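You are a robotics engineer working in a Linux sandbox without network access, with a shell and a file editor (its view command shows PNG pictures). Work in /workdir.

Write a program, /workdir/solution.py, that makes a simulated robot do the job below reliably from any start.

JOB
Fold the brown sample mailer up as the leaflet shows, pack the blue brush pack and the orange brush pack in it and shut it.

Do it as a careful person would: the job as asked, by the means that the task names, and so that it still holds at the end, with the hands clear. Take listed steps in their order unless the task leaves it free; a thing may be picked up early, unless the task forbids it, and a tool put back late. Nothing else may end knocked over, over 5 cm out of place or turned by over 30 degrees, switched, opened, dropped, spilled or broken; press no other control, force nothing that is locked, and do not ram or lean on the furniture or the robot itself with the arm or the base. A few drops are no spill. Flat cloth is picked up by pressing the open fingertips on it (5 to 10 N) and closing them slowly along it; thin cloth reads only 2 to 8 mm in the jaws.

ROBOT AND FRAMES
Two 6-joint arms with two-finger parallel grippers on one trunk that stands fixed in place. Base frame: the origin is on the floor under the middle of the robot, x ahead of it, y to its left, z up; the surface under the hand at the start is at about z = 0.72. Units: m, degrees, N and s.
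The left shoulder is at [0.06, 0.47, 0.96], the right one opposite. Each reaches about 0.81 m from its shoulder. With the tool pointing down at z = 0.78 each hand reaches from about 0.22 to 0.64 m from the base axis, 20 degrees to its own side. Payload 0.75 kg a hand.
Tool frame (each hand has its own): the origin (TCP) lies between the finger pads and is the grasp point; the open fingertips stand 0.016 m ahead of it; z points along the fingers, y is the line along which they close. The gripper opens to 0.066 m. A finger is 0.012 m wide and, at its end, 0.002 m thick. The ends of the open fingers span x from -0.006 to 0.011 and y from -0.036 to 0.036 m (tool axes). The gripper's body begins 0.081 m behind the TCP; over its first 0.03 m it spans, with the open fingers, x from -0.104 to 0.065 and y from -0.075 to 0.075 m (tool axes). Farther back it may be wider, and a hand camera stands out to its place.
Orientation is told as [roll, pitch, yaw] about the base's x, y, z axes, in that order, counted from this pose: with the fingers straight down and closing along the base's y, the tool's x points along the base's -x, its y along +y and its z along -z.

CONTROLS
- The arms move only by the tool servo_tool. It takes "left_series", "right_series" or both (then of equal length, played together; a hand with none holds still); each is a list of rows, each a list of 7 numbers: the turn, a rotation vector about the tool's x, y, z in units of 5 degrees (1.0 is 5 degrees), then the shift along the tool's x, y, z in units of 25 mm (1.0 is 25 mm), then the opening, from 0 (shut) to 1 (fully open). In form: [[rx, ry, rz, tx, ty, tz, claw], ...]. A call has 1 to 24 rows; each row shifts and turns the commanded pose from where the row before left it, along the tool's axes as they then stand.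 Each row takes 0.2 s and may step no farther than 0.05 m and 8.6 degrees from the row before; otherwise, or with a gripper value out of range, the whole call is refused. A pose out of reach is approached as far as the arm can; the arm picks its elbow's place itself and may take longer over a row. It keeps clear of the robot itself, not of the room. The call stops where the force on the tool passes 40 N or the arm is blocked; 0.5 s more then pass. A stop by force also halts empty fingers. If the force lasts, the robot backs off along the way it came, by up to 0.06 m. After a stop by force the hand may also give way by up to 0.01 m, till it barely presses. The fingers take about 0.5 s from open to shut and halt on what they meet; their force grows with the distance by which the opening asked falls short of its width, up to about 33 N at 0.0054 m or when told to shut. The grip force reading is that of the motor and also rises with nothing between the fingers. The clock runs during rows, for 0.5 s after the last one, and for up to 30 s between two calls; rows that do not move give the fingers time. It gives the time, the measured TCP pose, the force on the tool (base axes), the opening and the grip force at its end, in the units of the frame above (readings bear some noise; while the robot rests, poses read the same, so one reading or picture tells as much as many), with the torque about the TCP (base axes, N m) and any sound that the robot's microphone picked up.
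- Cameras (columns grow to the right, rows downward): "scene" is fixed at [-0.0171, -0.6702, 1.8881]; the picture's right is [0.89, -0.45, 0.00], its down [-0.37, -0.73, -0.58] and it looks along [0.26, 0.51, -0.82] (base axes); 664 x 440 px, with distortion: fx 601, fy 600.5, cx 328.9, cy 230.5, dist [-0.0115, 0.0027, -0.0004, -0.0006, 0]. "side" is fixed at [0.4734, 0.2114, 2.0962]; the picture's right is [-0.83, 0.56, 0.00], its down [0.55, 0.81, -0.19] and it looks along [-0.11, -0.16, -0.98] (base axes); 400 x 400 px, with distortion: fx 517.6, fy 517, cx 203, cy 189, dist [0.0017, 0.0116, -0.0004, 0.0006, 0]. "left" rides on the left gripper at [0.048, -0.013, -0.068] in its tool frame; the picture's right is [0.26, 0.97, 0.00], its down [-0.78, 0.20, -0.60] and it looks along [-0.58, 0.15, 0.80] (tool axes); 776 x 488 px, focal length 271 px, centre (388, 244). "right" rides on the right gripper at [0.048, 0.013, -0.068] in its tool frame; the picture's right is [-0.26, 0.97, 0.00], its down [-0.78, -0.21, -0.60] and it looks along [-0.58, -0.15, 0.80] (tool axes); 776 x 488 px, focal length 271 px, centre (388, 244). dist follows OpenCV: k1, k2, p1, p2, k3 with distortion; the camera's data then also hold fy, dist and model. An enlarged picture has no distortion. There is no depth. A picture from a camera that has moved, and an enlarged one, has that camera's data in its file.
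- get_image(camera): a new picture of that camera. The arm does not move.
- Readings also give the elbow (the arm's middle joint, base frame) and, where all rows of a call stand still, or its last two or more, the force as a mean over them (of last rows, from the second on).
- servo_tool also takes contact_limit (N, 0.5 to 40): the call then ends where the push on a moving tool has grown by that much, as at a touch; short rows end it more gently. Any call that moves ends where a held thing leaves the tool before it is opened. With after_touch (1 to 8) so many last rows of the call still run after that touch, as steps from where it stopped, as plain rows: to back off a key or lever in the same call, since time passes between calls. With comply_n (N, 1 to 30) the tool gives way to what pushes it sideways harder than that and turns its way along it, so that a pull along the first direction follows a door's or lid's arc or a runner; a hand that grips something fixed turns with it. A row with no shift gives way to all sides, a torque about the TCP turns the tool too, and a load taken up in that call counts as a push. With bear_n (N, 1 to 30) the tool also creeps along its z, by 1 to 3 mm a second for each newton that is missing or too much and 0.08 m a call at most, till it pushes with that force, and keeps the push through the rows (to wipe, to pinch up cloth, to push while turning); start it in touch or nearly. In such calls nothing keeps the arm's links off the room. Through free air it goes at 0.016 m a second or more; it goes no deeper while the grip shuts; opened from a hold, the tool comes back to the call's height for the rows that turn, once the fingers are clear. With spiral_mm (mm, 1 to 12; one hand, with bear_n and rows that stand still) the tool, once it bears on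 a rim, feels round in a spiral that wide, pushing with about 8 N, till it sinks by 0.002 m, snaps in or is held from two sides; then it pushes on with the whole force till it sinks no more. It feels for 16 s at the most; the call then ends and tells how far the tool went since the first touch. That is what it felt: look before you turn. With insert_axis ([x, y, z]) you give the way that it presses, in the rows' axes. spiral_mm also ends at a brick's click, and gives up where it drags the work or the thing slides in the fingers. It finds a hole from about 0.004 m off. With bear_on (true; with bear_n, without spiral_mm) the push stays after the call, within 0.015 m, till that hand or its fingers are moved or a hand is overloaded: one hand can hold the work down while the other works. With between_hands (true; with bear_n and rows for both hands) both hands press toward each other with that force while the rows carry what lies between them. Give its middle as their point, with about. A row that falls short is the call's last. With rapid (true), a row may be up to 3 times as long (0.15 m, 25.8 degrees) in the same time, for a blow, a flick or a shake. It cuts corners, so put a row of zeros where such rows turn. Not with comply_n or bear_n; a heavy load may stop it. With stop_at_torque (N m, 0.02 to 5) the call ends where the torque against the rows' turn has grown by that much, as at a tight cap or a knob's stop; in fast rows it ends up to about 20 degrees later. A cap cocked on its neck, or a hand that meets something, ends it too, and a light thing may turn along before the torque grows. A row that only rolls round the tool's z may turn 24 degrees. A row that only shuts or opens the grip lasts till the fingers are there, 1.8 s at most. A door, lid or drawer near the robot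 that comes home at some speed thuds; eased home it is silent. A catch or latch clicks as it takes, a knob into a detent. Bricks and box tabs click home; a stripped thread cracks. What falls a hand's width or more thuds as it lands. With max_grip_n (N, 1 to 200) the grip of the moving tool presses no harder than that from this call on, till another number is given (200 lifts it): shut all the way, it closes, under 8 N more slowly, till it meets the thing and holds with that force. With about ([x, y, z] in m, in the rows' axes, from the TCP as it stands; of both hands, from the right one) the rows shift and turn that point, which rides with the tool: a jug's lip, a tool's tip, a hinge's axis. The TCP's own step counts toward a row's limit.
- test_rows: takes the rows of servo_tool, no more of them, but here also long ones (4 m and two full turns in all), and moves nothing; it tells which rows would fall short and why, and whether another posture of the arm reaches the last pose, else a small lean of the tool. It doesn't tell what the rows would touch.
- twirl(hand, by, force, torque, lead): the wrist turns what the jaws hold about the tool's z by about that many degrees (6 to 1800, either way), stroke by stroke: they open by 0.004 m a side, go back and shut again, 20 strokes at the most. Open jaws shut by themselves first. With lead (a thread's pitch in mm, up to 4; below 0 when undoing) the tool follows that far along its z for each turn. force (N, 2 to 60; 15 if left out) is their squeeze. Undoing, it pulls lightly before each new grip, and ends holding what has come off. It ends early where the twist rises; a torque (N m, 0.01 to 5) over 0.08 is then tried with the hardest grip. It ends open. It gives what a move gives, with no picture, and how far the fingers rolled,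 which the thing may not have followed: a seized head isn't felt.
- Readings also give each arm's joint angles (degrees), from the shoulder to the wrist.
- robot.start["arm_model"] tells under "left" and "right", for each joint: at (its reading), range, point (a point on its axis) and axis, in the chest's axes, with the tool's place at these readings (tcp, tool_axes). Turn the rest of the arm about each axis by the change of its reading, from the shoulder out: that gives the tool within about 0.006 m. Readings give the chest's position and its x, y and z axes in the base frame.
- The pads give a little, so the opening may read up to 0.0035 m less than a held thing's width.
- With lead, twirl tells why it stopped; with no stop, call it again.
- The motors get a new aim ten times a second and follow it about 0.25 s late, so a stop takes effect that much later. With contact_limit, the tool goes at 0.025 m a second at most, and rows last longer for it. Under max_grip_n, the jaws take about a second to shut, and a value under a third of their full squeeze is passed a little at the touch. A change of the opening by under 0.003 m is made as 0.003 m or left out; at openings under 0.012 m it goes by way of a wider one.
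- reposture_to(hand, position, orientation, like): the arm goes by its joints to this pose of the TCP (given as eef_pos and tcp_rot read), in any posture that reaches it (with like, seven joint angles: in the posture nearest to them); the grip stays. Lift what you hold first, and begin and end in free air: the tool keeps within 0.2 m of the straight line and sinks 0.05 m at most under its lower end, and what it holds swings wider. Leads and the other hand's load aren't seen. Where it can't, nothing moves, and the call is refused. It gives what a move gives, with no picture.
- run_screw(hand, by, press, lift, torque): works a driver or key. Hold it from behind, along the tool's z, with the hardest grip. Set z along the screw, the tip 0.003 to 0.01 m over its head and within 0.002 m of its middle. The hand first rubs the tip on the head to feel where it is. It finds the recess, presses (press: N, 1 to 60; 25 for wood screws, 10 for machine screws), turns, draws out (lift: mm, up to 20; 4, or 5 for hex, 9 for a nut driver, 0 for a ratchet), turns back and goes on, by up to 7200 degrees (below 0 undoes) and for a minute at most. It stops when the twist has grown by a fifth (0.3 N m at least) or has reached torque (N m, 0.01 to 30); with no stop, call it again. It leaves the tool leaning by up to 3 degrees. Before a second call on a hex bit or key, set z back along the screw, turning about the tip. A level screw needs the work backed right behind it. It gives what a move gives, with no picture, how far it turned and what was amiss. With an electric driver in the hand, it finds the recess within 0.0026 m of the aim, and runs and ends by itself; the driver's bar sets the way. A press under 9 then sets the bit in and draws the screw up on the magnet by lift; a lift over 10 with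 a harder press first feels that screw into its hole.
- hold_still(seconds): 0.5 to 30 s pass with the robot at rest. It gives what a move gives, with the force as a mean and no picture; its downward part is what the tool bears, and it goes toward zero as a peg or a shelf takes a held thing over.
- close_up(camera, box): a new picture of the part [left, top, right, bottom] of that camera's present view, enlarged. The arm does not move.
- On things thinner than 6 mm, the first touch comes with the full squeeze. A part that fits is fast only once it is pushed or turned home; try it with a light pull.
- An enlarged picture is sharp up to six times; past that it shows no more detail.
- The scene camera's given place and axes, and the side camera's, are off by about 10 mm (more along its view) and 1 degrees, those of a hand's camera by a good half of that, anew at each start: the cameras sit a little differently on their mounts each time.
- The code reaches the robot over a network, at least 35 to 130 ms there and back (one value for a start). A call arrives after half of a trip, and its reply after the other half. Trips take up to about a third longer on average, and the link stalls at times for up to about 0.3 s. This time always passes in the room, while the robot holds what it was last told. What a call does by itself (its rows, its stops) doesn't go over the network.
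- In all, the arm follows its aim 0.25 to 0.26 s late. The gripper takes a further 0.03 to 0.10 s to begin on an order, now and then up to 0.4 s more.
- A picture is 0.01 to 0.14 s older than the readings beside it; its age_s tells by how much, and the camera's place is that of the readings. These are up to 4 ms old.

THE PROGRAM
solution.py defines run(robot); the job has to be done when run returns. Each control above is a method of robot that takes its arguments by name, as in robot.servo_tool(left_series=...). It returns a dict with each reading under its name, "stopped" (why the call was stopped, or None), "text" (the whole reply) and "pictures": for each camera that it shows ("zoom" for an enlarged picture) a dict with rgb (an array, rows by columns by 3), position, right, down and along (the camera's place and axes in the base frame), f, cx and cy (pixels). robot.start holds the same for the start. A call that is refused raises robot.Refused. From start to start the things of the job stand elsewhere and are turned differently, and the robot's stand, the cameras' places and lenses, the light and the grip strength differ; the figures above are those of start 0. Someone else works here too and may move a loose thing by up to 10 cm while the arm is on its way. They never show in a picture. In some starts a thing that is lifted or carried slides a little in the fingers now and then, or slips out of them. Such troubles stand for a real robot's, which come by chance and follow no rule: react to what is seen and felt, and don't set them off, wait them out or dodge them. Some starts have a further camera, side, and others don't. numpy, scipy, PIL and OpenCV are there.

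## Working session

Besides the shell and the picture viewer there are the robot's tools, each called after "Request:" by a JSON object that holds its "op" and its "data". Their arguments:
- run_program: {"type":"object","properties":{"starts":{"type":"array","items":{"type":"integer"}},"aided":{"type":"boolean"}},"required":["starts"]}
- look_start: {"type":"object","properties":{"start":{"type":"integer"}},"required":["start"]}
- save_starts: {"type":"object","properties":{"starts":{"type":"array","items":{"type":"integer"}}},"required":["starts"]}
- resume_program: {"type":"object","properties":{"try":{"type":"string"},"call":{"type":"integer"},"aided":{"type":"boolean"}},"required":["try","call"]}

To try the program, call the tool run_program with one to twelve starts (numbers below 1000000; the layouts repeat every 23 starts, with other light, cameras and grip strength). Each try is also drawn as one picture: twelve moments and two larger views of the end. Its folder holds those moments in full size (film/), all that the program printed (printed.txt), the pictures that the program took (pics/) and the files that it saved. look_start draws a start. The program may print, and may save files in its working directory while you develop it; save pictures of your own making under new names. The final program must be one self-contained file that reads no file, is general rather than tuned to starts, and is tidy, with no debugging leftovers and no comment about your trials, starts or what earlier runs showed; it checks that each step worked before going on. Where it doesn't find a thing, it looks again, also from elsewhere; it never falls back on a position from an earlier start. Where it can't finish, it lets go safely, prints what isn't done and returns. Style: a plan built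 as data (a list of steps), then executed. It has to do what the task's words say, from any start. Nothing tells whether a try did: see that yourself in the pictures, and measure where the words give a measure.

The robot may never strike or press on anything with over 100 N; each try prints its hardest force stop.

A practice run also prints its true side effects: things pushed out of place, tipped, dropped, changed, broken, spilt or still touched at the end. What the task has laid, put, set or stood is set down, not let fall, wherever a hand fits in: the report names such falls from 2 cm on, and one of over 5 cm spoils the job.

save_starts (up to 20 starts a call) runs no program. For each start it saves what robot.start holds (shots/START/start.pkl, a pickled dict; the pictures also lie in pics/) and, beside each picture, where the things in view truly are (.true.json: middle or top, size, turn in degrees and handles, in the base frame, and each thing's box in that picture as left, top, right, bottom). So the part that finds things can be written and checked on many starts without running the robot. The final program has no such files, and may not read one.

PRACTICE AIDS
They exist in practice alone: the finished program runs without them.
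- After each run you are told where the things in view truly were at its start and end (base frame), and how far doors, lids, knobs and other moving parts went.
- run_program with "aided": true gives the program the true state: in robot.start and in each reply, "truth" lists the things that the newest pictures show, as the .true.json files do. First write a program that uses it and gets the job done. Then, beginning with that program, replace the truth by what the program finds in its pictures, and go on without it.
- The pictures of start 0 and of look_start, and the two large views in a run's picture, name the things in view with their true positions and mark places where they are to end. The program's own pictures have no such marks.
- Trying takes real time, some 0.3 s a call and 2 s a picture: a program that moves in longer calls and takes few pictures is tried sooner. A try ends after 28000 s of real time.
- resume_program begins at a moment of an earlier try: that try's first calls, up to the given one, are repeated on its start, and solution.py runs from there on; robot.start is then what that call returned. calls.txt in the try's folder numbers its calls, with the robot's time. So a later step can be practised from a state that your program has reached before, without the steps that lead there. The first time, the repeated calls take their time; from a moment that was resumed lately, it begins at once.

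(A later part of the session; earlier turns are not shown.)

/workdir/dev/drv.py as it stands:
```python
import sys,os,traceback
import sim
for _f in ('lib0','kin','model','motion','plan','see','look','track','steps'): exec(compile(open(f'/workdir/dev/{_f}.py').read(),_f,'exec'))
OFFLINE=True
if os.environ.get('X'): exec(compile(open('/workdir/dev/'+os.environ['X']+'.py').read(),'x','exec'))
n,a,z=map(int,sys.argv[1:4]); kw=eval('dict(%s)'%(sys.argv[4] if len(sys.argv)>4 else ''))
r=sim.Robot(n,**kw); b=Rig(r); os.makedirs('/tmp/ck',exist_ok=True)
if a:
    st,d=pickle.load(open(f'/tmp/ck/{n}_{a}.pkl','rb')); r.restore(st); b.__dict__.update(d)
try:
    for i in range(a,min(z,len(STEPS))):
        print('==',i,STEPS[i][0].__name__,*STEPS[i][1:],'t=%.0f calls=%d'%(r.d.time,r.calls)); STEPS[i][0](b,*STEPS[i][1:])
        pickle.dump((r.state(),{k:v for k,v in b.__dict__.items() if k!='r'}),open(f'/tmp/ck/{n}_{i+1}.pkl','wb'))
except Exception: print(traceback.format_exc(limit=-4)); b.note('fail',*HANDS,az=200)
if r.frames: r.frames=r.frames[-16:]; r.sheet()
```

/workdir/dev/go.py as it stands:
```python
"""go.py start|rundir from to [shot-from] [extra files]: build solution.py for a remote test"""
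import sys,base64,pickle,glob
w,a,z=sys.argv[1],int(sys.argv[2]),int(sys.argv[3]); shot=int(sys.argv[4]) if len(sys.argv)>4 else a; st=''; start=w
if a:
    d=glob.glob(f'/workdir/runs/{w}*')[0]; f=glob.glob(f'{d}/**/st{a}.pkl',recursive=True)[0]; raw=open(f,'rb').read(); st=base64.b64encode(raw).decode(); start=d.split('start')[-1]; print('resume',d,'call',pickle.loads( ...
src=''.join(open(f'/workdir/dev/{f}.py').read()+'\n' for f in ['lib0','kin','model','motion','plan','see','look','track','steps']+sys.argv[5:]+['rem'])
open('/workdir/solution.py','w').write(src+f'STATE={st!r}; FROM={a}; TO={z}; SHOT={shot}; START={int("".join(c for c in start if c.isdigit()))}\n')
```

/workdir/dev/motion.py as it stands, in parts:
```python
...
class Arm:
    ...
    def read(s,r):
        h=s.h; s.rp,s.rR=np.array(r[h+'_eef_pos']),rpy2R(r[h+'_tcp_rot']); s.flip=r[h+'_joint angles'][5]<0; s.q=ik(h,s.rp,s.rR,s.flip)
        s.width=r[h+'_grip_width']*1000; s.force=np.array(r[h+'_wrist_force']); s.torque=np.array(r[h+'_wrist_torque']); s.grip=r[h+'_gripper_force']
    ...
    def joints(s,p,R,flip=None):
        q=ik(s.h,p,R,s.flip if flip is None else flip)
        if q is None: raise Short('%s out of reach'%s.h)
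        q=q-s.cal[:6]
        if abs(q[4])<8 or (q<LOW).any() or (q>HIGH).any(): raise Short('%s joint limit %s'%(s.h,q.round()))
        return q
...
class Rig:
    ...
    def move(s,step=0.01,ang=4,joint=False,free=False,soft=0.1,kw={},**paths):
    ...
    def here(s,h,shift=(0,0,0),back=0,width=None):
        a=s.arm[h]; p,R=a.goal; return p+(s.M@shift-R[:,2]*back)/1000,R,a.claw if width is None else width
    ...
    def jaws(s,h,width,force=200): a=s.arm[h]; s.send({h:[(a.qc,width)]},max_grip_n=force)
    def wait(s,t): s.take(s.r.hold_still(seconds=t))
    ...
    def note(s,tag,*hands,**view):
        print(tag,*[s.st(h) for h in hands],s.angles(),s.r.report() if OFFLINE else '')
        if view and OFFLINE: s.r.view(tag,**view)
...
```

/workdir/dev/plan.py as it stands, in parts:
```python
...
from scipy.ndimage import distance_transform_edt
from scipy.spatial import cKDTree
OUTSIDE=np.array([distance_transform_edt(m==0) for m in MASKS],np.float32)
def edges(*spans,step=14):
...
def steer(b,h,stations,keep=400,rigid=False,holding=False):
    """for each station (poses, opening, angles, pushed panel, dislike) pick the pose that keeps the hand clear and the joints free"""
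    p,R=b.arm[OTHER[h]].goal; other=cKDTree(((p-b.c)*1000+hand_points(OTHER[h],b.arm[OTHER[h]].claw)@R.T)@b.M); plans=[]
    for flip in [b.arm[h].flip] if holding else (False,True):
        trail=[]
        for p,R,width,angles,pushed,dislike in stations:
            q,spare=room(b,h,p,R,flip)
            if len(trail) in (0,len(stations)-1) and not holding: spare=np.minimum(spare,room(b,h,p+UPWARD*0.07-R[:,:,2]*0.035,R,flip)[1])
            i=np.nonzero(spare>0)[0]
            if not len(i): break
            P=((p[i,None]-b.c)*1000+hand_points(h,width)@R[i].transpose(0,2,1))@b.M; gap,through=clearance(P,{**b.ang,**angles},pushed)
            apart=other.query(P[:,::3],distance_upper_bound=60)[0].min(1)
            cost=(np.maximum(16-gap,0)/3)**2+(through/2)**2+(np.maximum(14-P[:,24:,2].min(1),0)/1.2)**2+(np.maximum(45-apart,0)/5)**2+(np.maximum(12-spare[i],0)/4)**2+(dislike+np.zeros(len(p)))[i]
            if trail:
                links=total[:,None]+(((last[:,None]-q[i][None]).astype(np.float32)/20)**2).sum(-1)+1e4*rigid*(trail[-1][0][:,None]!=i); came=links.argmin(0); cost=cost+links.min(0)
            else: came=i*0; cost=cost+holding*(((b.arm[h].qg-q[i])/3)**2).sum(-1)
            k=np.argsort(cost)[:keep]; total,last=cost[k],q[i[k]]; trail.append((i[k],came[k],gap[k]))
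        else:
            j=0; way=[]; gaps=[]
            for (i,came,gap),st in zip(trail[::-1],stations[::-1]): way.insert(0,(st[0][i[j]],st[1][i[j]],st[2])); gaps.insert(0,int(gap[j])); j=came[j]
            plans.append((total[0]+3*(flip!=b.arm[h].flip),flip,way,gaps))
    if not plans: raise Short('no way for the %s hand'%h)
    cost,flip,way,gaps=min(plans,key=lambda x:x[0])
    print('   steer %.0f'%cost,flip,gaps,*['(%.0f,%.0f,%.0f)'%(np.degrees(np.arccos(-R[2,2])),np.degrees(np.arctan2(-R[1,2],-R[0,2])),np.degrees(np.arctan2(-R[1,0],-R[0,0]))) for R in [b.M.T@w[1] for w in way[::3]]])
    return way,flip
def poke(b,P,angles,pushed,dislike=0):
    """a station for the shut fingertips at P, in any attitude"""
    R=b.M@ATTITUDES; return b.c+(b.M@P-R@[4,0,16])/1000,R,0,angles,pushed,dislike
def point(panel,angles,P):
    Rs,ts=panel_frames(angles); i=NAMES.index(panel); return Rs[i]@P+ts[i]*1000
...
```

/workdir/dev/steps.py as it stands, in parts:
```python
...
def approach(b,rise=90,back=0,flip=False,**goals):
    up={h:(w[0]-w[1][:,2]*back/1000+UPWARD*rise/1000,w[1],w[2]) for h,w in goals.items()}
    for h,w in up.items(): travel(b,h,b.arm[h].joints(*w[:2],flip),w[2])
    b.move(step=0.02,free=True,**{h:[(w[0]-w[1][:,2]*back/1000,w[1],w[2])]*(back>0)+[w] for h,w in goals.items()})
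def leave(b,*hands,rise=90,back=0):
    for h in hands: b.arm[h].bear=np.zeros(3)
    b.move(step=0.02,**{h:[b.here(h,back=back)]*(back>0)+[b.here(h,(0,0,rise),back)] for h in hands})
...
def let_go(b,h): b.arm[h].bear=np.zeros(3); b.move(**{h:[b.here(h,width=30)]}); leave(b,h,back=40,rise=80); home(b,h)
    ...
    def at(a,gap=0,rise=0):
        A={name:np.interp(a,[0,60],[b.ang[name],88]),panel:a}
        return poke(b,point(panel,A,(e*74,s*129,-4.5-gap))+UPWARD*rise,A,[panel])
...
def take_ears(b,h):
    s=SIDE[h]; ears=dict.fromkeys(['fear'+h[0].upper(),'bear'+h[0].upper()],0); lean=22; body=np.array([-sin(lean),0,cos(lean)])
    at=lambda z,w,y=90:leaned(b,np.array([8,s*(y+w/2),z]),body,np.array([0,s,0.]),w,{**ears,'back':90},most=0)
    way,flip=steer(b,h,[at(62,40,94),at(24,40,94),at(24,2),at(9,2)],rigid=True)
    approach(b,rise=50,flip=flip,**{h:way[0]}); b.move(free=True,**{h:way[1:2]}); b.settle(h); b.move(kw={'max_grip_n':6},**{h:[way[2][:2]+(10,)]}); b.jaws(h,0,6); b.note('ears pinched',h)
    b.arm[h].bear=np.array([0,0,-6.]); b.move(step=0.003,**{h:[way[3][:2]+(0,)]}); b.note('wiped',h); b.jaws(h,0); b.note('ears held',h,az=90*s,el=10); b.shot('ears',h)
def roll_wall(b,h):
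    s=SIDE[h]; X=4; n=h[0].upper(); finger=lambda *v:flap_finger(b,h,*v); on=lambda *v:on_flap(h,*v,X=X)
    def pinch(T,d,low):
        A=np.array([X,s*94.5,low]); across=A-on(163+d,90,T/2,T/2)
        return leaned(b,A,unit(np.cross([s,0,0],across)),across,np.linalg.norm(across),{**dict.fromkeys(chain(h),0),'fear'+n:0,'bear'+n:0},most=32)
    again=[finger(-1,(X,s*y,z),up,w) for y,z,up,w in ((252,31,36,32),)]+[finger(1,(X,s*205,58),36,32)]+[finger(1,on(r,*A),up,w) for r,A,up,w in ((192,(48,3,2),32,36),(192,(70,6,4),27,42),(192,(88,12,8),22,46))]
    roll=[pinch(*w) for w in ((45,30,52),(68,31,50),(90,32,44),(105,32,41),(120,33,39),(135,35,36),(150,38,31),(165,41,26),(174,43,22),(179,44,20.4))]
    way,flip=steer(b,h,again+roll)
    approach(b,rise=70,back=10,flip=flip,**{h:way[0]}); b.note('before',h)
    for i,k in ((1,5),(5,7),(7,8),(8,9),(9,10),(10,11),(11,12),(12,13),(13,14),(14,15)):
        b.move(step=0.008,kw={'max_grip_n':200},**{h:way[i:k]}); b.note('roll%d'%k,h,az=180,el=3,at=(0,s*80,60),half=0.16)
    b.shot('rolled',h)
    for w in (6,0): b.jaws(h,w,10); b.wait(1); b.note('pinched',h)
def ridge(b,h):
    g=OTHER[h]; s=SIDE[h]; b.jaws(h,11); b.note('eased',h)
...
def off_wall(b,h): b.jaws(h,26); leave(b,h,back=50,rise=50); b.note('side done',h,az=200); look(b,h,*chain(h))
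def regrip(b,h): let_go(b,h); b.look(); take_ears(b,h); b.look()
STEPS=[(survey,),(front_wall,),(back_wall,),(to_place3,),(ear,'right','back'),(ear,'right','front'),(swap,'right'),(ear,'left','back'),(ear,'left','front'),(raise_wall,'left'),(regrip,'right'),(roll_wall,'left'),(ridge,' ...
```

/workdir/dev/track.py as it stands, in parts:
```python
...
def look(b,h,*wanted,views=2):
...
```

```bash
cd /workdir/dev; python3 - <<'E'
s=open('plan.py').read()
s=s.replace("(np.maximum(45-apart,0)/5)**2","(np.maximum(36-apart,0)/5)**2")
s=s.replace("links=total[:,None]+(((last[:,None]-q[i][None]).astype(np.float32)/20)**2).sum(-1)+","links=total[:,None]+(((last[:,None]-q[i][None]).astype(np.float32)/20)**2).sum(-1)+1e3*(faced.reshape(-1,9)@R[i].reshape(-1,9).T<1+2*cos(50))+")
s=s.replace("total,last=cost[k],q[i[k]];","total,last,faced=cost[k],q[i[k]],R[i[k]];")
s=s.replace("    return way,flip\n","    if os.environ.get('Q'): print(np.array([b.arm[h].joints(*w[:2],flip) for w in way]).round().astype(int))\n    return way,flip\n").replace("from scipy.spatial import cKDTree","from scipy.spatial import cKDTree\nimport os")
open('plan.py','w').write(s)
E
Q=1 timeout 550 python3 drv.py 12 11 14 2>&1 | cut -c1-200
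```

```text
== 11 roll_wall left t=312 calls=151
   steer 166 True [30, 31, 39, 42, 32, 20, 17, 17, 9, 10, 10, 8, 0, 0, 1] (54,100,6) (63,99,7) (49,122,17) (37,151,12) (32,-180,-0)
[[ -14   32  137 -102  -56   98]
 [  -8   31  138  -95  -55   97]
 [   0   30  139  -87  -57   98]
 [   6   30  139  -80  -61   98]
 [  12   34  137  -72  -65   96]
 [  21   29  142  -55  -55   90]
 [  34   21  144  -31  -36   78]
 [  39   20  141  -23  -23   71]
 [  47   21  141   17  -24   38]
 [  50   21  137   44  -19   10]
 [  53   22  133   76  -19  -23]
 [  55   25  130   93  -23  -41]
 [  57   27  127  104  -27  -53]
 [  56   27  128  101  -27  -50]
 [  52   26  125  124  -23  -76]]
   travel left 4 2 [61. 19.]
before l[  4 243  44] F[0 0 0] w32  |m [0 0] 0 t0 R.tipm>floor:2 R.tipp>fearR:9 R.tipm>fearR:9 R.tipp>bearR:15 R.tipm>bearR:14
roll5 l[ 4 96 77] F[0 1 0] w46 fearL=89 bearL=89 outerL=88 topL=12 innerL=9 |m [0 0] 0 t0 R.tipm>floor:3 R.tipp>fearR:9 R.tipm>fearR:9 R.tipp>bearR:14 R.tipm>bearR:13 L.tipm>innerL:1
roll7 l[ 5 79 67] F[1 2 1] w47 fearL=90 bearL=90 outerL=91 topL=43 innerL=23 |m [0 0] 0 t0 R.tipm>floor:3 R.tipp>fearR:9 R.tipm>fearR:9 R.tipp>bearR:16 R.tipm>bearR:15 L.tipm>innerL:2 L.tipp>outerL:3
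roll8 l[ 5 77 58] F[0 2 2] w46 topL=57 innerL=31 |m [0 0] 0 t0 R.tipm>floor:3 R.tipp>fearR:7 R.tipm>fearR:7 R.tipp>bearR:16 R.tipm>bearR:15 L.tipp>outerL:4 L.tipm>innerL:2
roll9 l[ 5 77 52] F[1 1 2] w43 topL=66 innerL=39 |m [0 0] 0 t0 R.tipm>floor:3 R.tipp>fearR:7 R.tipm>fearR:7 R.tipp>bearR:17 R.tipm>bearR:15 L.tipp>outerL:4 L.tipm>innerL:2
roll10 l[ 5 77 47] F[0 2 2] w39 topL=74 innerL=45 |m [0 0] 0 t0 R.tipm>floor:3 R.tipp>fearR:7 R.tipm>fearR:7 R.tipp>bearR:16 R.tipm>bearR:15 L.tipp>outerL:3 L.tipm>innerL:3
roll11 l[ 5 78 41] F[0 1 2] w34 topL=82 innerL=53 |m [0 0] 0 t0 R.tipm>floor:3 R.tipp>fearR:9 R.tipm>fearR:9 R.tipp>bearR:15 R.tipm>bearR:14 L.tipp>outerL:3 L.tipm>innerL:2
roll12 l[ 5 81 34] F[0 1 2] w28 fearL=89 bearL=89 outerL=89 topL=89 innerL=61 |m [0 0] 0 t0 R.tipm>floor:4 R.tipp>fearR:11 R.tipm>fearR:10 R.tipp>bearR:13 R.tipm>bearR:11 L.tipp>outerL:4 L.tipm>innerL
roll13 l[ 5 84 27] F[1 0 1] w20 topL=95 innerL=70 |m [0 0] 0 t0 R.tipm>floor:3 R.tipp>fearR:11 R.tipm>fearR:10 R.tipp>bearR:12 R.tipm>bearR:11 L.tipm>innerL:2 L.tipp>outerL:3
roll14 l[ 7 87 26] F[-1  2  8] w15 outerL=90 innerL=78 |m [0 0] 0 t0 R.tipm>floor:2 L.finm>front:7 R.tipp>fearR:13 R.tipm>fearR:11 R.tipp>bearR:17 R.tipm>bearR:15 L.tipp>outerL:10 L.tipm>innerL:3
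  ! click
roll15 l[ 4 90 20] F[0 0 0] w10 lid=-1 topL=90 innerL=90 |m [0 0] 0 t0 R.tipm>floor:3 L.finm>front:5 R.tipp>fearR:12 R.tipm>fearR:10 R.tipp>bearR:12 R.tipm>bearR:11 L.tipp>outerL:5 L.tipm>innerL:3 L.m
pinched l[ 4 90 20] F[0 0 0] w9  |m [0 0] 0 t0 R.tipm>floor:4 R.tipp>fearR:11 R.tipm>fearR:10 L.mount>lid:0 L.mount>wingL:0 R.tipp>bearR:12 R.tipm>bearR:11 L.tipp>outerL:5 L.tipm>innerL:5
pinched l[ 4 90 20] F[0 0 0] w9  |m [0 0] 0 t0 R.tipm>floor:3 R.tipp>fearR:11 R.tipm>fearR:10 R.tipp>bearR:12 R.tipm>bearR:11 L.tipp>outerL:5 L.tipm>innerL:5
== 12 ridge left t=347 calls=170
eased l[ 4 90 20] F[0 0 0] w11  |m [0 0] 0 t0 R.tipm>floor:3 R.tipp>fearR:11 R.tipm>fearR:10 R.tipp>bearR:12 R.tipm>bearR:11 L.tipp>outerL:11 L.tipm>innerL:11
holder off l[ 4 90 20] F[0 0 0] w11 front=84 back=84 lid=3 fearR=82 bearR=82 |m [0 0] 0 t0 R.tipm>floor:9
   steer 99 False [31, 22, 12] (48,-125,9)
[[ 73  55  60 -37  22  82]
 [ 73  61  51 -33  25  78]
 [ 73  62  51 -34  25  79]]
   travel right 3 1 [ 11. -15.]
  ! stopped: force
Traceback (most recent call last):
  File "steps", line 204, in ridge
  File "steps", line 9, in approach
    st,d=pickle.load(open(f'/tmp/ck/{n}_{a}.pkl','rb')); r.restore(st); b.__dict__.update(d)
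  File "motion", line 90, in move
  File "motion", line 73, in send
Short: force

fail l[ 13 120  16] F[ 11  25 -23] w11 r[-32  78 122] F[-11 -25  25] w0 lid=1 outerL=89 |m [ 8 30] -1 t0 L.rail>right.tipm:19 L.mount>lid:0 L.tipm>innerL:3 L.motor>right.tipp:17 L.motor>right.tipm:7 L
```

```bash
cd /workdir/dev; python3 - <<'E'
s=open('steps.py').read()
s=s.replace("(120,33,39),(135,35,36),(150,38,31),(165,41,26),(174,43,22),(179,44,20.4))","(120,32,40),(135,33,38),(150,34,35),(165,35,31),(174,36,29),(179,36,28.4))").replace("s=SIDE[h]; X=4; n=","s=SIDE[h]; X=7; n=").replace(",(ridge,'left')","")
s=s.replace("for w in (6,0): b.jaws(h,w,10); b.wait(1); b.note('pinched',h)","""for w in (6,0): b.jaws(h,w,10); b.wait(1); b.note('pinched',h)
    b.move(step=0.003,**{h:[b.here(h,(0,0,-6))]}); b.note('down',h)""")
open('steps.py','w').write(s)
E
python3 go.py 046_start12 9 13
```

```text
resume /workdir/runs/046_start12 call 230
```

Request:
{"op": "resume_program", "data": {"try": "046_start12", "call": 230, "aided": true}}

```text
start 12: the program ran to its end; ended at 565 s after 36 calls; force stops 1, the hardest at 40 N; side effects: mailer is still touched; mailer right front ear is still touched; mailer right back ear is still touched; mailer left inner is still touched; picture: runs/048_start12/film.png
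truly, at the start (base frame, m): brown sample mailer middle [0.359, 0.101, 0.721], turned -59.0 degrees; blue brush pack middle [0.473, -0.228, 0.733], turned -70.0 degrees; brown sample mailer inside top [0.362, 0.103, 0.723], turned -59.0 degrees; orange brush pack middle [0.398, -0.256, 0.733], turned -70.0 degrees; black sample tray middle [0.435, -0.242, 0.724], turned -160.0 degrees; brown sample mailer front wall middle [0.288, 0.058, 0.721], turned to 0.0 degrees (shut 90.0, open 0.0); brown sample mailer left outer wall middle [0.295, 0.208, 0.721], turned to -0.0 degrees (shut 90.0, open 0.0); brown sample mailer back wall middle [0.43, 0.143, 0.721], turned to -0.0 degrees (shut 90.0, open 0.0); brown sample mailer left front ear middle [0.231, 0.155, 0.721], turned to -0.0 degrees (shut 90.0, open 0.0); brown sample mailer left back ear middle [0.371, 0.239, 0.721], turned to 0.0 degrees (shut 90.0, open 0.0); brown sample mailer left wall top middle [0.277, 0.238, 0.721], turned to -0.0 degrees (shut 90.0, open 0.0); brown sample mailer right outer wall middle [0.423, -0.007, 0.721], turned to -0.0 degrees (shut 90.0, open 0.0); brown sample mailer right front ear middle [0.347, -0.038, 0.721], turned to -0.0 degrees (shut 90.0, open 0.0); brown sample mailer left inner wall middle [0.259, 0.267, 0.721], turned to -0.0 degrees (shut 90.0, open 0.0); brown sample mailer right back ear middle [0.487, 0.046, 0.721], turned to 0.0 degrees (shut 90.0, open 0.0); brown sample mailer right inner wall middle [0.459, -0.066, 0.721], turned to -0.0 degrees (shut 90.0, open 0.0)
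truly, at the end (base frame, m): brown sample mailer middle [0.376, 0.096, 0.741], turned -100.0 degrees; blue brush pack middle [0.473, -0.228, 0.733], turned -70.0 degrees; brown sample mailer inside top [0.379, 0.095, 0.742], turned -100.0 degrees; orange brush pack middle [0.398, -0.256, 0.733], turned -70.0 degrees; brown sample mailer right back ear middle [0.387, 0.003, 0.752], turned to 100.3 degrees (shut 90.0, open 0.0); brown sample mailer right front ear middle [0.32, 0.014, 0.758], turned to 102.1 degrees (shut 90.0, open 0.0); brown sample mailer right outer wall middle [0.353, -0.025, 0.722], turned to 11.9 degrees (shut 90.0, open 0.0); brown sample mailer left outer wall middle [0.391, 0.184, 0.792], turned to 82.5 degrees (shut 90.0, open 0.0); brown sample mailer left front ear middle [0.352, 0.184, 0.794], turned to 86.6 degrees (shut 90.0, open 0.0); brown sample mailer left wall top middle [0.391, 0.182, 0.826], turned to -23.0 degrees (shut 90.0, open 0.0); brown sample mailer left inner wall middle [0.394, 0.198, 0.856], turned to -11.2 degrees (shut 90.0, open 0.0); brown sample mailer left back ear middle [0.418, 0.172, 0.788], turned to 89.1 degrees (shut 90.0, open 0.0); brown sample mailer right wall top middle [0.347, -0.059, 0.722], turned to 0.0 degrees (shut 90.0, open 0.0); brown sample mailer front wall middle [0.314, 0.101, 0.77], turned to 71.9 degrees (shut 90.0, open 0.0); brown sample mailer back wall middle [0.424, 0.081, 0.772], turned to 92.0 degrees (shut 90.0, open 0.0); brown sample mailer right inner wall middle [0.341, -0.092, 0.722], turned to 0.2 degrees (shut 90.0, open 0.0)
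truly, parts that move: brown sample mailer front wall turns from 90 (shut) to 0 (open) degrees: 0 at the start, 0 to 87.9 on the way, 71.9 at the end; brown sample mailer left outer wall turns from 90 (shut) to 0 (open) degrees: -0 at the start, -0 to 89.9 on the way, 82.5 at the end; brown sample mailer back wall turns from 90 (shut) to 0 (open) degrees: -0 at the start, -0 to 92.7 on the way, 92 at the end; brown sample mailer left front ear turns from 90 (shut) to 0 (open) degrees: -0 at the start, -0 to 89.5 on the way, 86.6 at the end; brown sample mailer left back ear turns from 90 (shut) to 0 (open) degrees: 0 at the start, 0 to 89.5 on the way, 89.1 at the end; brown sample mailer left wall top turns from 90 (shut) to 0 (open) degrees: -0 at the start, -37 to 4.5 on the way, -23 at the end; brown sample mailer right outer wall turns from 90 (shut) to 0 (open) degrees: -0 at the start, -0 to 14.7 on the way, 11.9 at the end; brown sample mailer right front ear turns from 90 (shut) to 0 (open) degrees: -0 at the start, -0 to 102.1 on the way, 102.1 at the end
```

```bash
cd /workdir/runs; cut -c1-190 $(ls -d * | tail -1)/log.txt
```

```text
  ! taken
  ! taken
== 9 raise_wall left 491.4 230 real 0
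   steer 2 False [20, 18, 23, 42, 61, 53, 35, 67, 61, 77] (45,90,-0) (52,90,-0) (64,90,-0) (56,90,-0)
before l[-23 218  36] F[-1  0  2] w66 front=86 |m [4 1] 1 t19 
in l[-23 186  33] F[-1  4  2] w66  |m [5 0] 1 t18 
up l[  7  73 120] F[-1  1 -1] w66 fearL=89 bearL=89 outerL=90 topL=4 innerL=3 |m [ 3 -5] -0 t0 
raised l[  6 222 173] F[ 0 -1 -2] w66 fearL=83 outerL=47 topL=1 innerL=1 |m [ 2 -4] -0 t0 
   travel left 3 8 [64. 30.]
== 10 regrip right 519.2 242 real 78
   steer 0 False [21, 18, 18, 18] (22,-180,-180) (22,-180,-180)
ears pinched r[  6 -90  23] F[-1 -2  1] w2 front=71 back=76 bearL=80 fearR=84 bearR=86 |m [0 2] 1 t0 
wiped r[  5 -90   9] F[-3 -3  9] w2 back=93 lid=-3 |m [3 2] 1 t0 
ears held r[  5 -89   9] F[-3 -4  8] w2  |m [3 2] 1 t0 
== 11 roll_wall left 546.0 258 real 127
   steer 163 True [26, 27, 36, 39, 30, 24, 21, 21, 22, 22, 4, 1, 1, 1, 1] (56,110,13) (64,108,14) (53,132,24) (37,151,12) (32,176,2)
   travel left 3 2 [-4. 23.]
before l[  7 242  43] F[-2  0  2] w32 lid=-1 bearL=88 outerL=44 fearR=85 |m [0 1] 1 t0 
roll5 l[ 11 101  78] F[-2  7  4] w46 fearL=87 bearL=89 outerL=83 topL=-15 innerL=-22 fearR=92 bearR=90 outerR=10 |m [ 2 -2] -0 t10 
roll7 l[20 96 64] F[ 5 22 -1] w44 fearL=88 outerL=86 topL=-34 innerL=-8 fearR=102 bearR=98 outerR=14 |m [ 13 -11] -5 t14 
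roll8 l[ 30 103  66] F[-1 33 10] w46 topL=-37 innerL=-2 |m [ 21 -15] -7 t15 
  ! stops so far: 1, the hardest at 40 N
  ! stopped in row 3 (left hand): the force on the tool passed its limit at 40 N (the readings are from after the stop); the commanded pose is now the measured one
Short stopped in row 3 (left hand): the force on the tool passed its limit at 40 N (the readings are from after the stop); the commanded pose is now the measured one [('roll_wall', 804), ('m
fail l[ 36 109  63] F[ 2  2 -1] w42 r[  16 -101    8] F[ 0 -4  2] w4 fearL=87 outerL=83 topL=-23 innerL=-11 bearR=100 outerR=12 |m [ 27 -19] -8 t12 
end 565.4 266 real 193
```

```bash
cd /workdir/dev; python3 - <<'E'
s=open('steps.py').read()
s=s.replace("def regrip(b,h): let_go(b,h); b.look(); take_ears(b,h); b.look()","""def regrip(b,h): b.look(); take_ears(b,h); let_go(b,OTHER[h]); b.look(); b.note('regripped',h)
def lean_lid(b,h):
    s=SIDE[h]; at=lambda a,gap=0:poke(b,point('lid',{'back':b.ang['back'],'lid':a},(200,s*62,1.35+gap)),{'lid':a-8},[])
    way,flip=steer(b,h,[at(0,25)]+[at(a) for a in (0,-14,-28,-42)],rigid=True)
    approach(b,rise=30,back=20,flip=flip,**{h:way[0]}); b.move(step=0.012,**{h:way[1:]}); b.note('lid back',h); b.wait(2); b.move(step=0.025,**{h:way[:1]}); leave(b,h,rise=30,back=20); b.look(); b.note('lid rest',h)""")
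s=s.replace("(regrip,'right'),","(swap,'left'),(regrip,'right'),(lean_lid,'left'),").replace("np.array([8,s*(y+w/2),z])","np.array([9,s*(y+w/2),z])")
open('steps.py','w').write(s)
E
Q= timeout 550 python3 drv.py 12 10 15 2>&1 | cut -c1-170
```

```text
== 10 swap left t=290 calls=139
   steer 5 False [15, 15, 90] (13,116,89)
front gripped l[-60  54  45] F[-6  1 -2] w2 front=83 |m [-4 -2] 0 t0 R.tipp>front:22 R.tipm>front:23 L.tipp>front:28 L.tipm>front:30
== 11 regrip right t=306 calls=148
   steer 453 False [16, 12, 12, 6] (22,-180,-180) (22,-180,-180)
   travel right 3 2 [265.  15.]
ears pinched r[  9 -90  24] F[ 1 -1  0] w3 front=88 fearR=90 bearR=91 |m [0 0] 0 t0 L.tipp>front:25 L.tipm>front:25 R.tipp>fearR:0 R.tipp>bearR:3 R.tipm>bearR:3
wiped r[  6 -91   5] F[0 0 4] w3 back=93 bearL=88 |m [0 0] 0 t0 L.tipp>front:24 L.tipm>front:23 R.tipp>fearR:4 R.tipm>bearR:5 R.tipm>fearR:5 R.tipp>bearR:4 R.finm>front:4
ears held r[  7 -91   5] F[ 0 -2  4] w3  |m [0 0] 0 t0 L.tipp>front:24 L.tipm>front:23 R.tipp>fearR:11 R.tipm>fearR:10 R.tipp>bearR:15 R.tipm>bearR:16
regripped r[  6 -91   5] F[ 0 -1  4] w3  |m [0 0] 0 t0 R.finm>front:3 R.tipp>fearR:12 R.tipm>fearR:10 R.tipp>bearR:15 R.tipm>bearR:13
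== 12 lean_lid left t=329 calls=160
   steer 0 False [50, 25, 31, 36, 37] (48,-172,113) (48,-172,113)
   travel left 3 0 [245.  18.]
lid back l[102  62 131] F[0 0 0] w0 lid=-42 |m [0 0] -0 t0 R.finm>front:1 R.tipp>fearR:12 R.tipm>fearR:11 R.tipp>bearR:14 R.tipm>bearR:14 L.tipm>lid:1 L.tipp>lid:0
lid rest l[  4  60 192] F[0 0 0] w0 lid=-36 |m [0 0] 0 t0 R.finm>front:3 R.tipp>fearR:13 R.tipm>fearR:12 L.tipp>lid:0 L.tipm>lid:0 R.tipp>bearR:19 R.tipm>bearR:18
== 13 roll_wall left t=346 calls=168
   steer 48 False [33, 34, 41, 47, 39, 22, 22, 21, 14, 13, 6, 22, 19, 18, 18] (54,90,0) (63,90,0) (45,90,0) (21,112,3) (16,172,1)
   travel left 3 0 [18. 20.]
before l[  6 242  44] F[0 0 0] w32  |m [0 0] 0 t0 R.finm>front:2 R.tipp>fearR:8 R.tipm>fearR:8 R.tipp>bearR:18 R.tipm>bearR:18
roll5 l[ 7 96 78] F[0 1 0] w46 fearL=89 bearL=89 outerL=87 topL=13 innerL=10 |m [0 0] -0 t0 R.finm>front:2 R.tipp>fearR:9 R.tipm>fearR:8 R.tipp>bearR:19 R.tipm>bearR:18 L
roll7 l[ 7 78 67] F[0 1 1] w47 fearL=90 outerL=91 topL=42 innerL=22 |m [0 0] -0 t0 R.finm>front:2 R.tipp>fearR:8 R.tipm>fearR:8 R.tipp>bearR:18 R.tipm>bearR:18 L.tipm>inn
roll8 l[ 8 76 58] F[0 1 1] w46 topL=56 innerL=31 |m [0 0] -0 t0 R.finm>front:2 R.tipp>fearR:8 R.tipm>fearR:8 R.tipp>bearR:15 R.tipm>bearR:15 L.tipm>innerL:1 L.tipp>outerL
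roll9 l[ 8 75 53] F[-1  1  4] w43 topL=57 innerL=44 |m [0 0] 0 t0 R.finm>front:2 R.tipp>fearR:10 R.tipm>fearR:9 R.tipp>bearR:15 R.tipm>bearR:15 L.tipp>outerL:2 L.tipm>inn
roll10 l[ 8 77 48] F[0 1 3] w38 topL=61 innerL=57 |m [0 0] 0 t0 R.tipp>fearR:9 R.tipm>fearR:8 R.tipp>bearR:18 R.tipm>bearR:15 L.tipp>outerL:3 L.tipm>innerL:3
roll11 l[ 9 78 43] F[0 1 3] w33 bearL=90 topL=65 innerL=68 |m [0 0] 0 t0 R.tipp>fearR:9 R.tipm>fearR:7 R.tipp>bearR:17 R.tipm>bearR:15 L.tipp>outerL:4 L.tipm>innerL:2
roll12 l[ 9 81 38] F[1 1 2] w26 topL=68 innerL=81 |m [1 0] 0 t0 R.tipp>fearR:10 R.tipm>fearR:8 R.tipp>bearR:18 R.tipm>bearR:17 L.tipp>outerL:5 L.tipm>innerL:2
roll13 l[ 8 85 33] F[0 1 3] w19 topL=72 innerL=93 |m [1 0] 0 t0 R.tipp>fearR:11 R.tipm>fearR:9 R.tipp>bearR:15 R.tipm>bearR:14 L.tipp>outerL:5 L.tipm>innerL:2
roll14 l[ 8 88 30] F[0 1 2] w13 topL=73 innerL=101 |m [1 0] 0 t0 R.tipp>fearR:10 R.tipm>fearR:8 R.tipp>bearR:16 R.tipm>bearR:15 L.tipp>outerL:4 L.tipm>innerL:2
  ! click
roll15 l[ 7 89 29] F[0 0 0] w10 back=92 topL=84 innerL=95 |m [1 0] 0 t0 R.tipp>fearR:11 R.tipm>fearR:9 R.tipp>bearR:15 R.tipm>bearR:14 L.tipp>outerL:5 L.tipm>innerL:1
pinched l[ 7 90 28] F[-1  0  1] w9 topL=85 |m [1 0] 0 t0 R.tipp>fearR:10 R.tipm>fearR:8 R.tipp>bearR:15 R.tipm>bearR:14 L.tipp>outerL:5 L.tipm>innerL:5
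pinched l[ 7 90 28] F[-1  0  2] w9  |m [1 0] 0 t0 R.tipp>fearR:12 R.tipm>fearR:9 R.tipp>bearR:14 R.tipm>bearR:14 L.tipp>outerL:5 L.tipm>innerL:5
down l[ 8 90 24] F[0 3 5] w9 topL=90 innerL=91 |m [1 0] 0 t0 R.tipp>fearR:12 R.tipm>fearR:9 R.tipp>bearR:15 R.tipm>bearR:15 L.tipp>outerL:7 L.tipm>innerL:5
== 14 off_wall left t=380 calls=187
side done l[ -7  90 121] F[0 0 0] w26  |m [1 0] 0 t0 R.tipp>fearR:10 R.tipm>fearR:8 R.tipp>bearR:16 R.tipm>bearR:15 L.tipp>outerL:13 L.tipm>innerL:11
```

```bash
cd /workdir/dev; sed -i "s/lean=22; body/lean=18; body/; s/at(24,2),at(9,2)\]/at(24,2),at(11,2)]/" steps.py; python3 go.py 046_start12 9 15
```

```text
resume /workdir/runs/046_start12 call 230
```

Request:
{"op": "resume_program", "data": {"try": "046_start12", "call": 230, "aided": true}}

```text
start 12: the program ran to its end; ended at 639 s after 75 calls; force stops 0; side effects: mailer is still touched; mailer right back ear is still touched; mailer right side is still touched; picture: runs/049_start12/film.png
truly, at the start (base frame, m): brown sample mailer middle [0.359, 0.101, 0.721], turned -59.0 degrees; blue brush pack middle [0.473, -0.228, 0.733], turned -70.0 degrees; brown sample mailer inside top [0.362, 0.103, 0.723], turned -59.0 degrees; orange brush pack middle [0.398, -0.256, 0.733], turned -70.0 degrees; black sample tray middle [0.435, -0.242, 0.724], turned -160.0 degrees; brown sample mailer front wall middle [0.288, 0.058, 0.721], turned to 0.0 degrees (shut 90.0, open 0.0); brown sample mailer left outer wall middle [0.295, 0.208, 0.721], turned to -0.0 degrees (shut 90.0, open 0.0); brown sample mailer back wall middle [0.43, 0.143, 0.721], turned to -0.0 degrees (shut 90.0, open 0.0); brown sample mailer left front ear middle [0.231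, 0.155, 0.721], turned to -0.0 degrees (shut 90.0, open 0.0); brown sample mailer left back ear middle [0.371, 0.239, 0.721], turned to 0.0 degrees (shut 90.0, open 0.0); brown sample mailer left wall top middle [0.277, 0.238, 0.721], turned to -0.0 degrees (shut 90.0, open 0.0); brown sample mailer right outer wall middle [0.423, -0.007, 0.721], turned to -0.0 degrees (shut 90.0, open 0.0); brown sample mailer right front ear middle [0.347, -0.038, 0.721], turned to -0.0 degrees (shut 90.0, open 0.0); brown sample mailer left inner wall middle [0.259, 0.267, 0.721], turned to -0.0 degrees (shut 90.0, open 0.0); brown sample mailer right back ear middle [0.487, 0.046, 0.721], turned to 0.0 degrees (shut 90.0, open 0.0); brown sample mailer right inner wall middle [0.459, -0.066, 0.721], turned to -0.0 degrees (shut 90.0, open 0.0)
truly, at the end (base frame, m): brown sample mailer middle [0.359, 0.118, 0.721], turned -97.0 degrees; blue brush pack middle [0.473, -0.228, 0.733], turned -70.0 degrees; brown sample mailer inside top [0.363, 0.118, 0.723], turned -97.0 degrees; orange brush pack middle [0.398, -0.256, 0.733], turned -70.0 degrees; brown sample mailer right outer wall middle [0.344, -0.006, 0.721], turned to 0.0 degrees (shut 90.0, open 0.0); brown sample mailer right back ear middle [0.376, 0.023, 0.75], turned to 83.0 degrees (shut 90.0, open 0.0); brown sample mailer right front ear middle [0.308, 0.03, 0.757], turned to 81.1 degrees (shut 90.0, open 0.0); brown sample mailer right wall top middle [0.34, -0.04, 0.722], turned to 0.2 degrees (shut 90.0, open 0.0); brown sample mailer left inner wall middle [0.371, 0.222, 0.792], turned to 45.7 degrees (shut 90.0, open 0.0); brown sample mailer right inner wall middle [0.336, -0.074, 0.722], turned to 0.2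 degrees (shut 90.0, open 0.0); brown sample mailer left front ear middle [0.33, 0.215, 0.757], turned to 83.1 degrees (shut 90.0, open 0.0); brown sample mailer left lid wing middle [0.419, 0.217, 0.834], turned to -1.3 degrees (shut 90.0, open 0.0); brown sample mailer right lid wing middle [0.393, 0.008, 0.834], turned to 0.3 degrees (shut 90.0, open 0.0); brown sample mailer left wall top middle [0.374, 0.25, 0.774], turned to 53.1 degrees (shut 90.0, open 0.0); brown sample mailer front wall middle [0.298, 0.125, 0.751], turned to 71.4 degrees (shut 90.0, open 0.0); brown sample mailer back wall middle [0.409, 0.112, 0.753], turned to 92.6 degrees (shut 90.0, open 0.0)
truly, parts that move: brown sample mailer front wall turns from 90 (shut) to 0 (open) degrees: 0 at the start, 0 to 88.8 on the way, 71.4 at the end; brown sample mailer left outer wall turns from 90 (shut) to 0 (open) degrees: -0 at the start, -0 to 90.4 on the way, 50.9 at the end; brown sample mailer back wall turns from 90 (shut) to 0 (open) degrees: -0 at the start, -0 to 92.6 on the way, 92.6 at the end; brown sample mailer left front ear turns from 90 (shut) to 0 (open) degrees: -0 at the start, -0 to 90 on the way, 83.1 at the end; brown sample mailer left back ear turns from 90 (shut) to 0 (open) degrees: 0 at the start, 0 to 90 on the way, 88 at the end; brown sample mailer left wall top turns from 90 (shut) to 0 (open) degrees: -0 at the start, -0 to 91.5 on the way, 53.1 at the end; brown sample mailer right outer wall turns from 90 (shut) to 0 (open) degrees: -0 at the start, -0 to 5.4 on the way, 0 at the end; brown sample mailer right front ear turns from 90 (shut) to 0 (open) degrees: -0 at the start, -0 to 95.9 on the way, 81.1 at the end
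```

```bash
cd /workdir/runs; cut -c1-190 $(ls -d * | tail -1)/log.txt | tail -n +9
```

```text
   travel left 3 8 [64. 30.]
== 10 swap left 519.6 242 real 82
   travel left 3 5 [28. 38.]
   steer 4 False [19, 19, 90] (13,116,89)
front gripped l[-63  51  45] F[0 2 3] w2 front=81 bearL=80 |m [-5 -2] 1 t0 
== 11 regrip right 544.2 257 real 132
   steer 13 False [13, 10, 10, 10] (18,180,180) (18,180,180)
ears pinched r[  7 -89  24] F[-2 -3  2] w2 front=88 outerL=45 fearR=90 bearR=91 |m [0 0] 1 t0 
wiped r[  4 -85  14] F[-4 -2 10] w2 back=87 bearL=82 fearR=95 bearR=95 |m [0 0] 1 t0 
ears held r[  4 -85  13] F[-4 -2  9] w2 outerL=43 |m [0 0] 1 t0 
regripped r[  4 -85  13] F[-3 -1  8] w2 back=89 bearL=84 |m [0 0] 1 t0 
== 12 lean_lid left 565.2 269 real 191
   steer 0 False [51, 26, 32, 36, 39] (40,180,180) (40,180,180)
   travel left 3 2 [251.  14.]
lid back l[109  60 127] F[-5  2  2] w0 back=87 lid=-9 bearL=82 wingL=-2 fearR=89 bearR=92 outerR=5 |m [30 -1] -14 t5 
lid rest l[-30  55 198] F[ 0  0 -2] w0 lid=-1 wingL=-1 |m [0 0] 1 t5 
== 13 roll_wall left 585.8 277 real 247
   steer 171 False [33, 34, 41, 34, 23, 17, 17, 19, 13, 8, 4, 3, 7, 4, 4] (54,90,-0) (63,90,-0) (45,101,6) (25,130,6) (32,176,2)
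   travel left 3 2 [14. 44.]
before l[  8 243  45] F[2 1 2] w32 back=88 outerL=42 |m [0 0] 1 t5 
roll5 l[ 5 95 79] F[0 1 1] w45 fearL=90 bearL=90 outerL=90 topL=3 |m [-1  0] 1 t5 
roll7 l[ 8 81 69] F[ 4  3 -1] w48 back=89 topL=46 innerL=10 fearR=93 bearR=97 outerR=1 |m [-2 -5] 2 t1 
roll8 l[10 76 62] F[3 1 0] w48 topL=64 fearR=94 bearR=98 |m [-1 -6] 2 t0 
roll9 l[ 9 74 56] F[0 0 0] w42 front=83 back=90 topL=83 |m [-2 -6] 2 t0 
roll10 l[ 8 75 52] F[-2  1  2] w39 outerL=89 topL=90 innerL=17 |m [-2 -6] 3 t0 
roll11 l[ 8 77 45] F[-3  1  4] w31 topL=91 innerL=42 fearR=93 bearR=97 |m [-2 -6] 3 t0 
roll12 l[ 9 80 41] F[ 4 -1  1] w26 back=91 innerL=61 |m [-2 -6] 2 t0 
roll13 l[10 81 37] F[1 0 7] w19 innerL=72 |m [-2 -6] 2 t1 
roll14 l[10 81 38] F[-1 -1 12] w17 innerL=73 |m [-2 -6] 2 t1 
roll15 l[11 81 39] F[ 1 -4 12] w17 topL=90 innerL=74 |m [-1 -6] 2 t1 
pinched l[11 82 39] F[ 1 -2 13] w17 topL=88 innerL=77 |m [-1 -6] 2 t1 
pinched l[11 82 38] F[ 2 -2 11] w17 topL=87 innerL=78 |m [-1 -6] 2 t1 
down l[13 82 37] F[-4  0 15] w17  |m [-1 -6] 2 t1 
== 14 off_wall left 623.3 297 real 349
side done l[-19  90 116] F[-1  0 -2] w26 fearL=83 bearL=88 topL=53 innerL=46 fearR=81 bearR=84 |m [-17   2] 11 t0 
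   travel left 3 4 [28. 44.]
end 639.1 305 real 398
```

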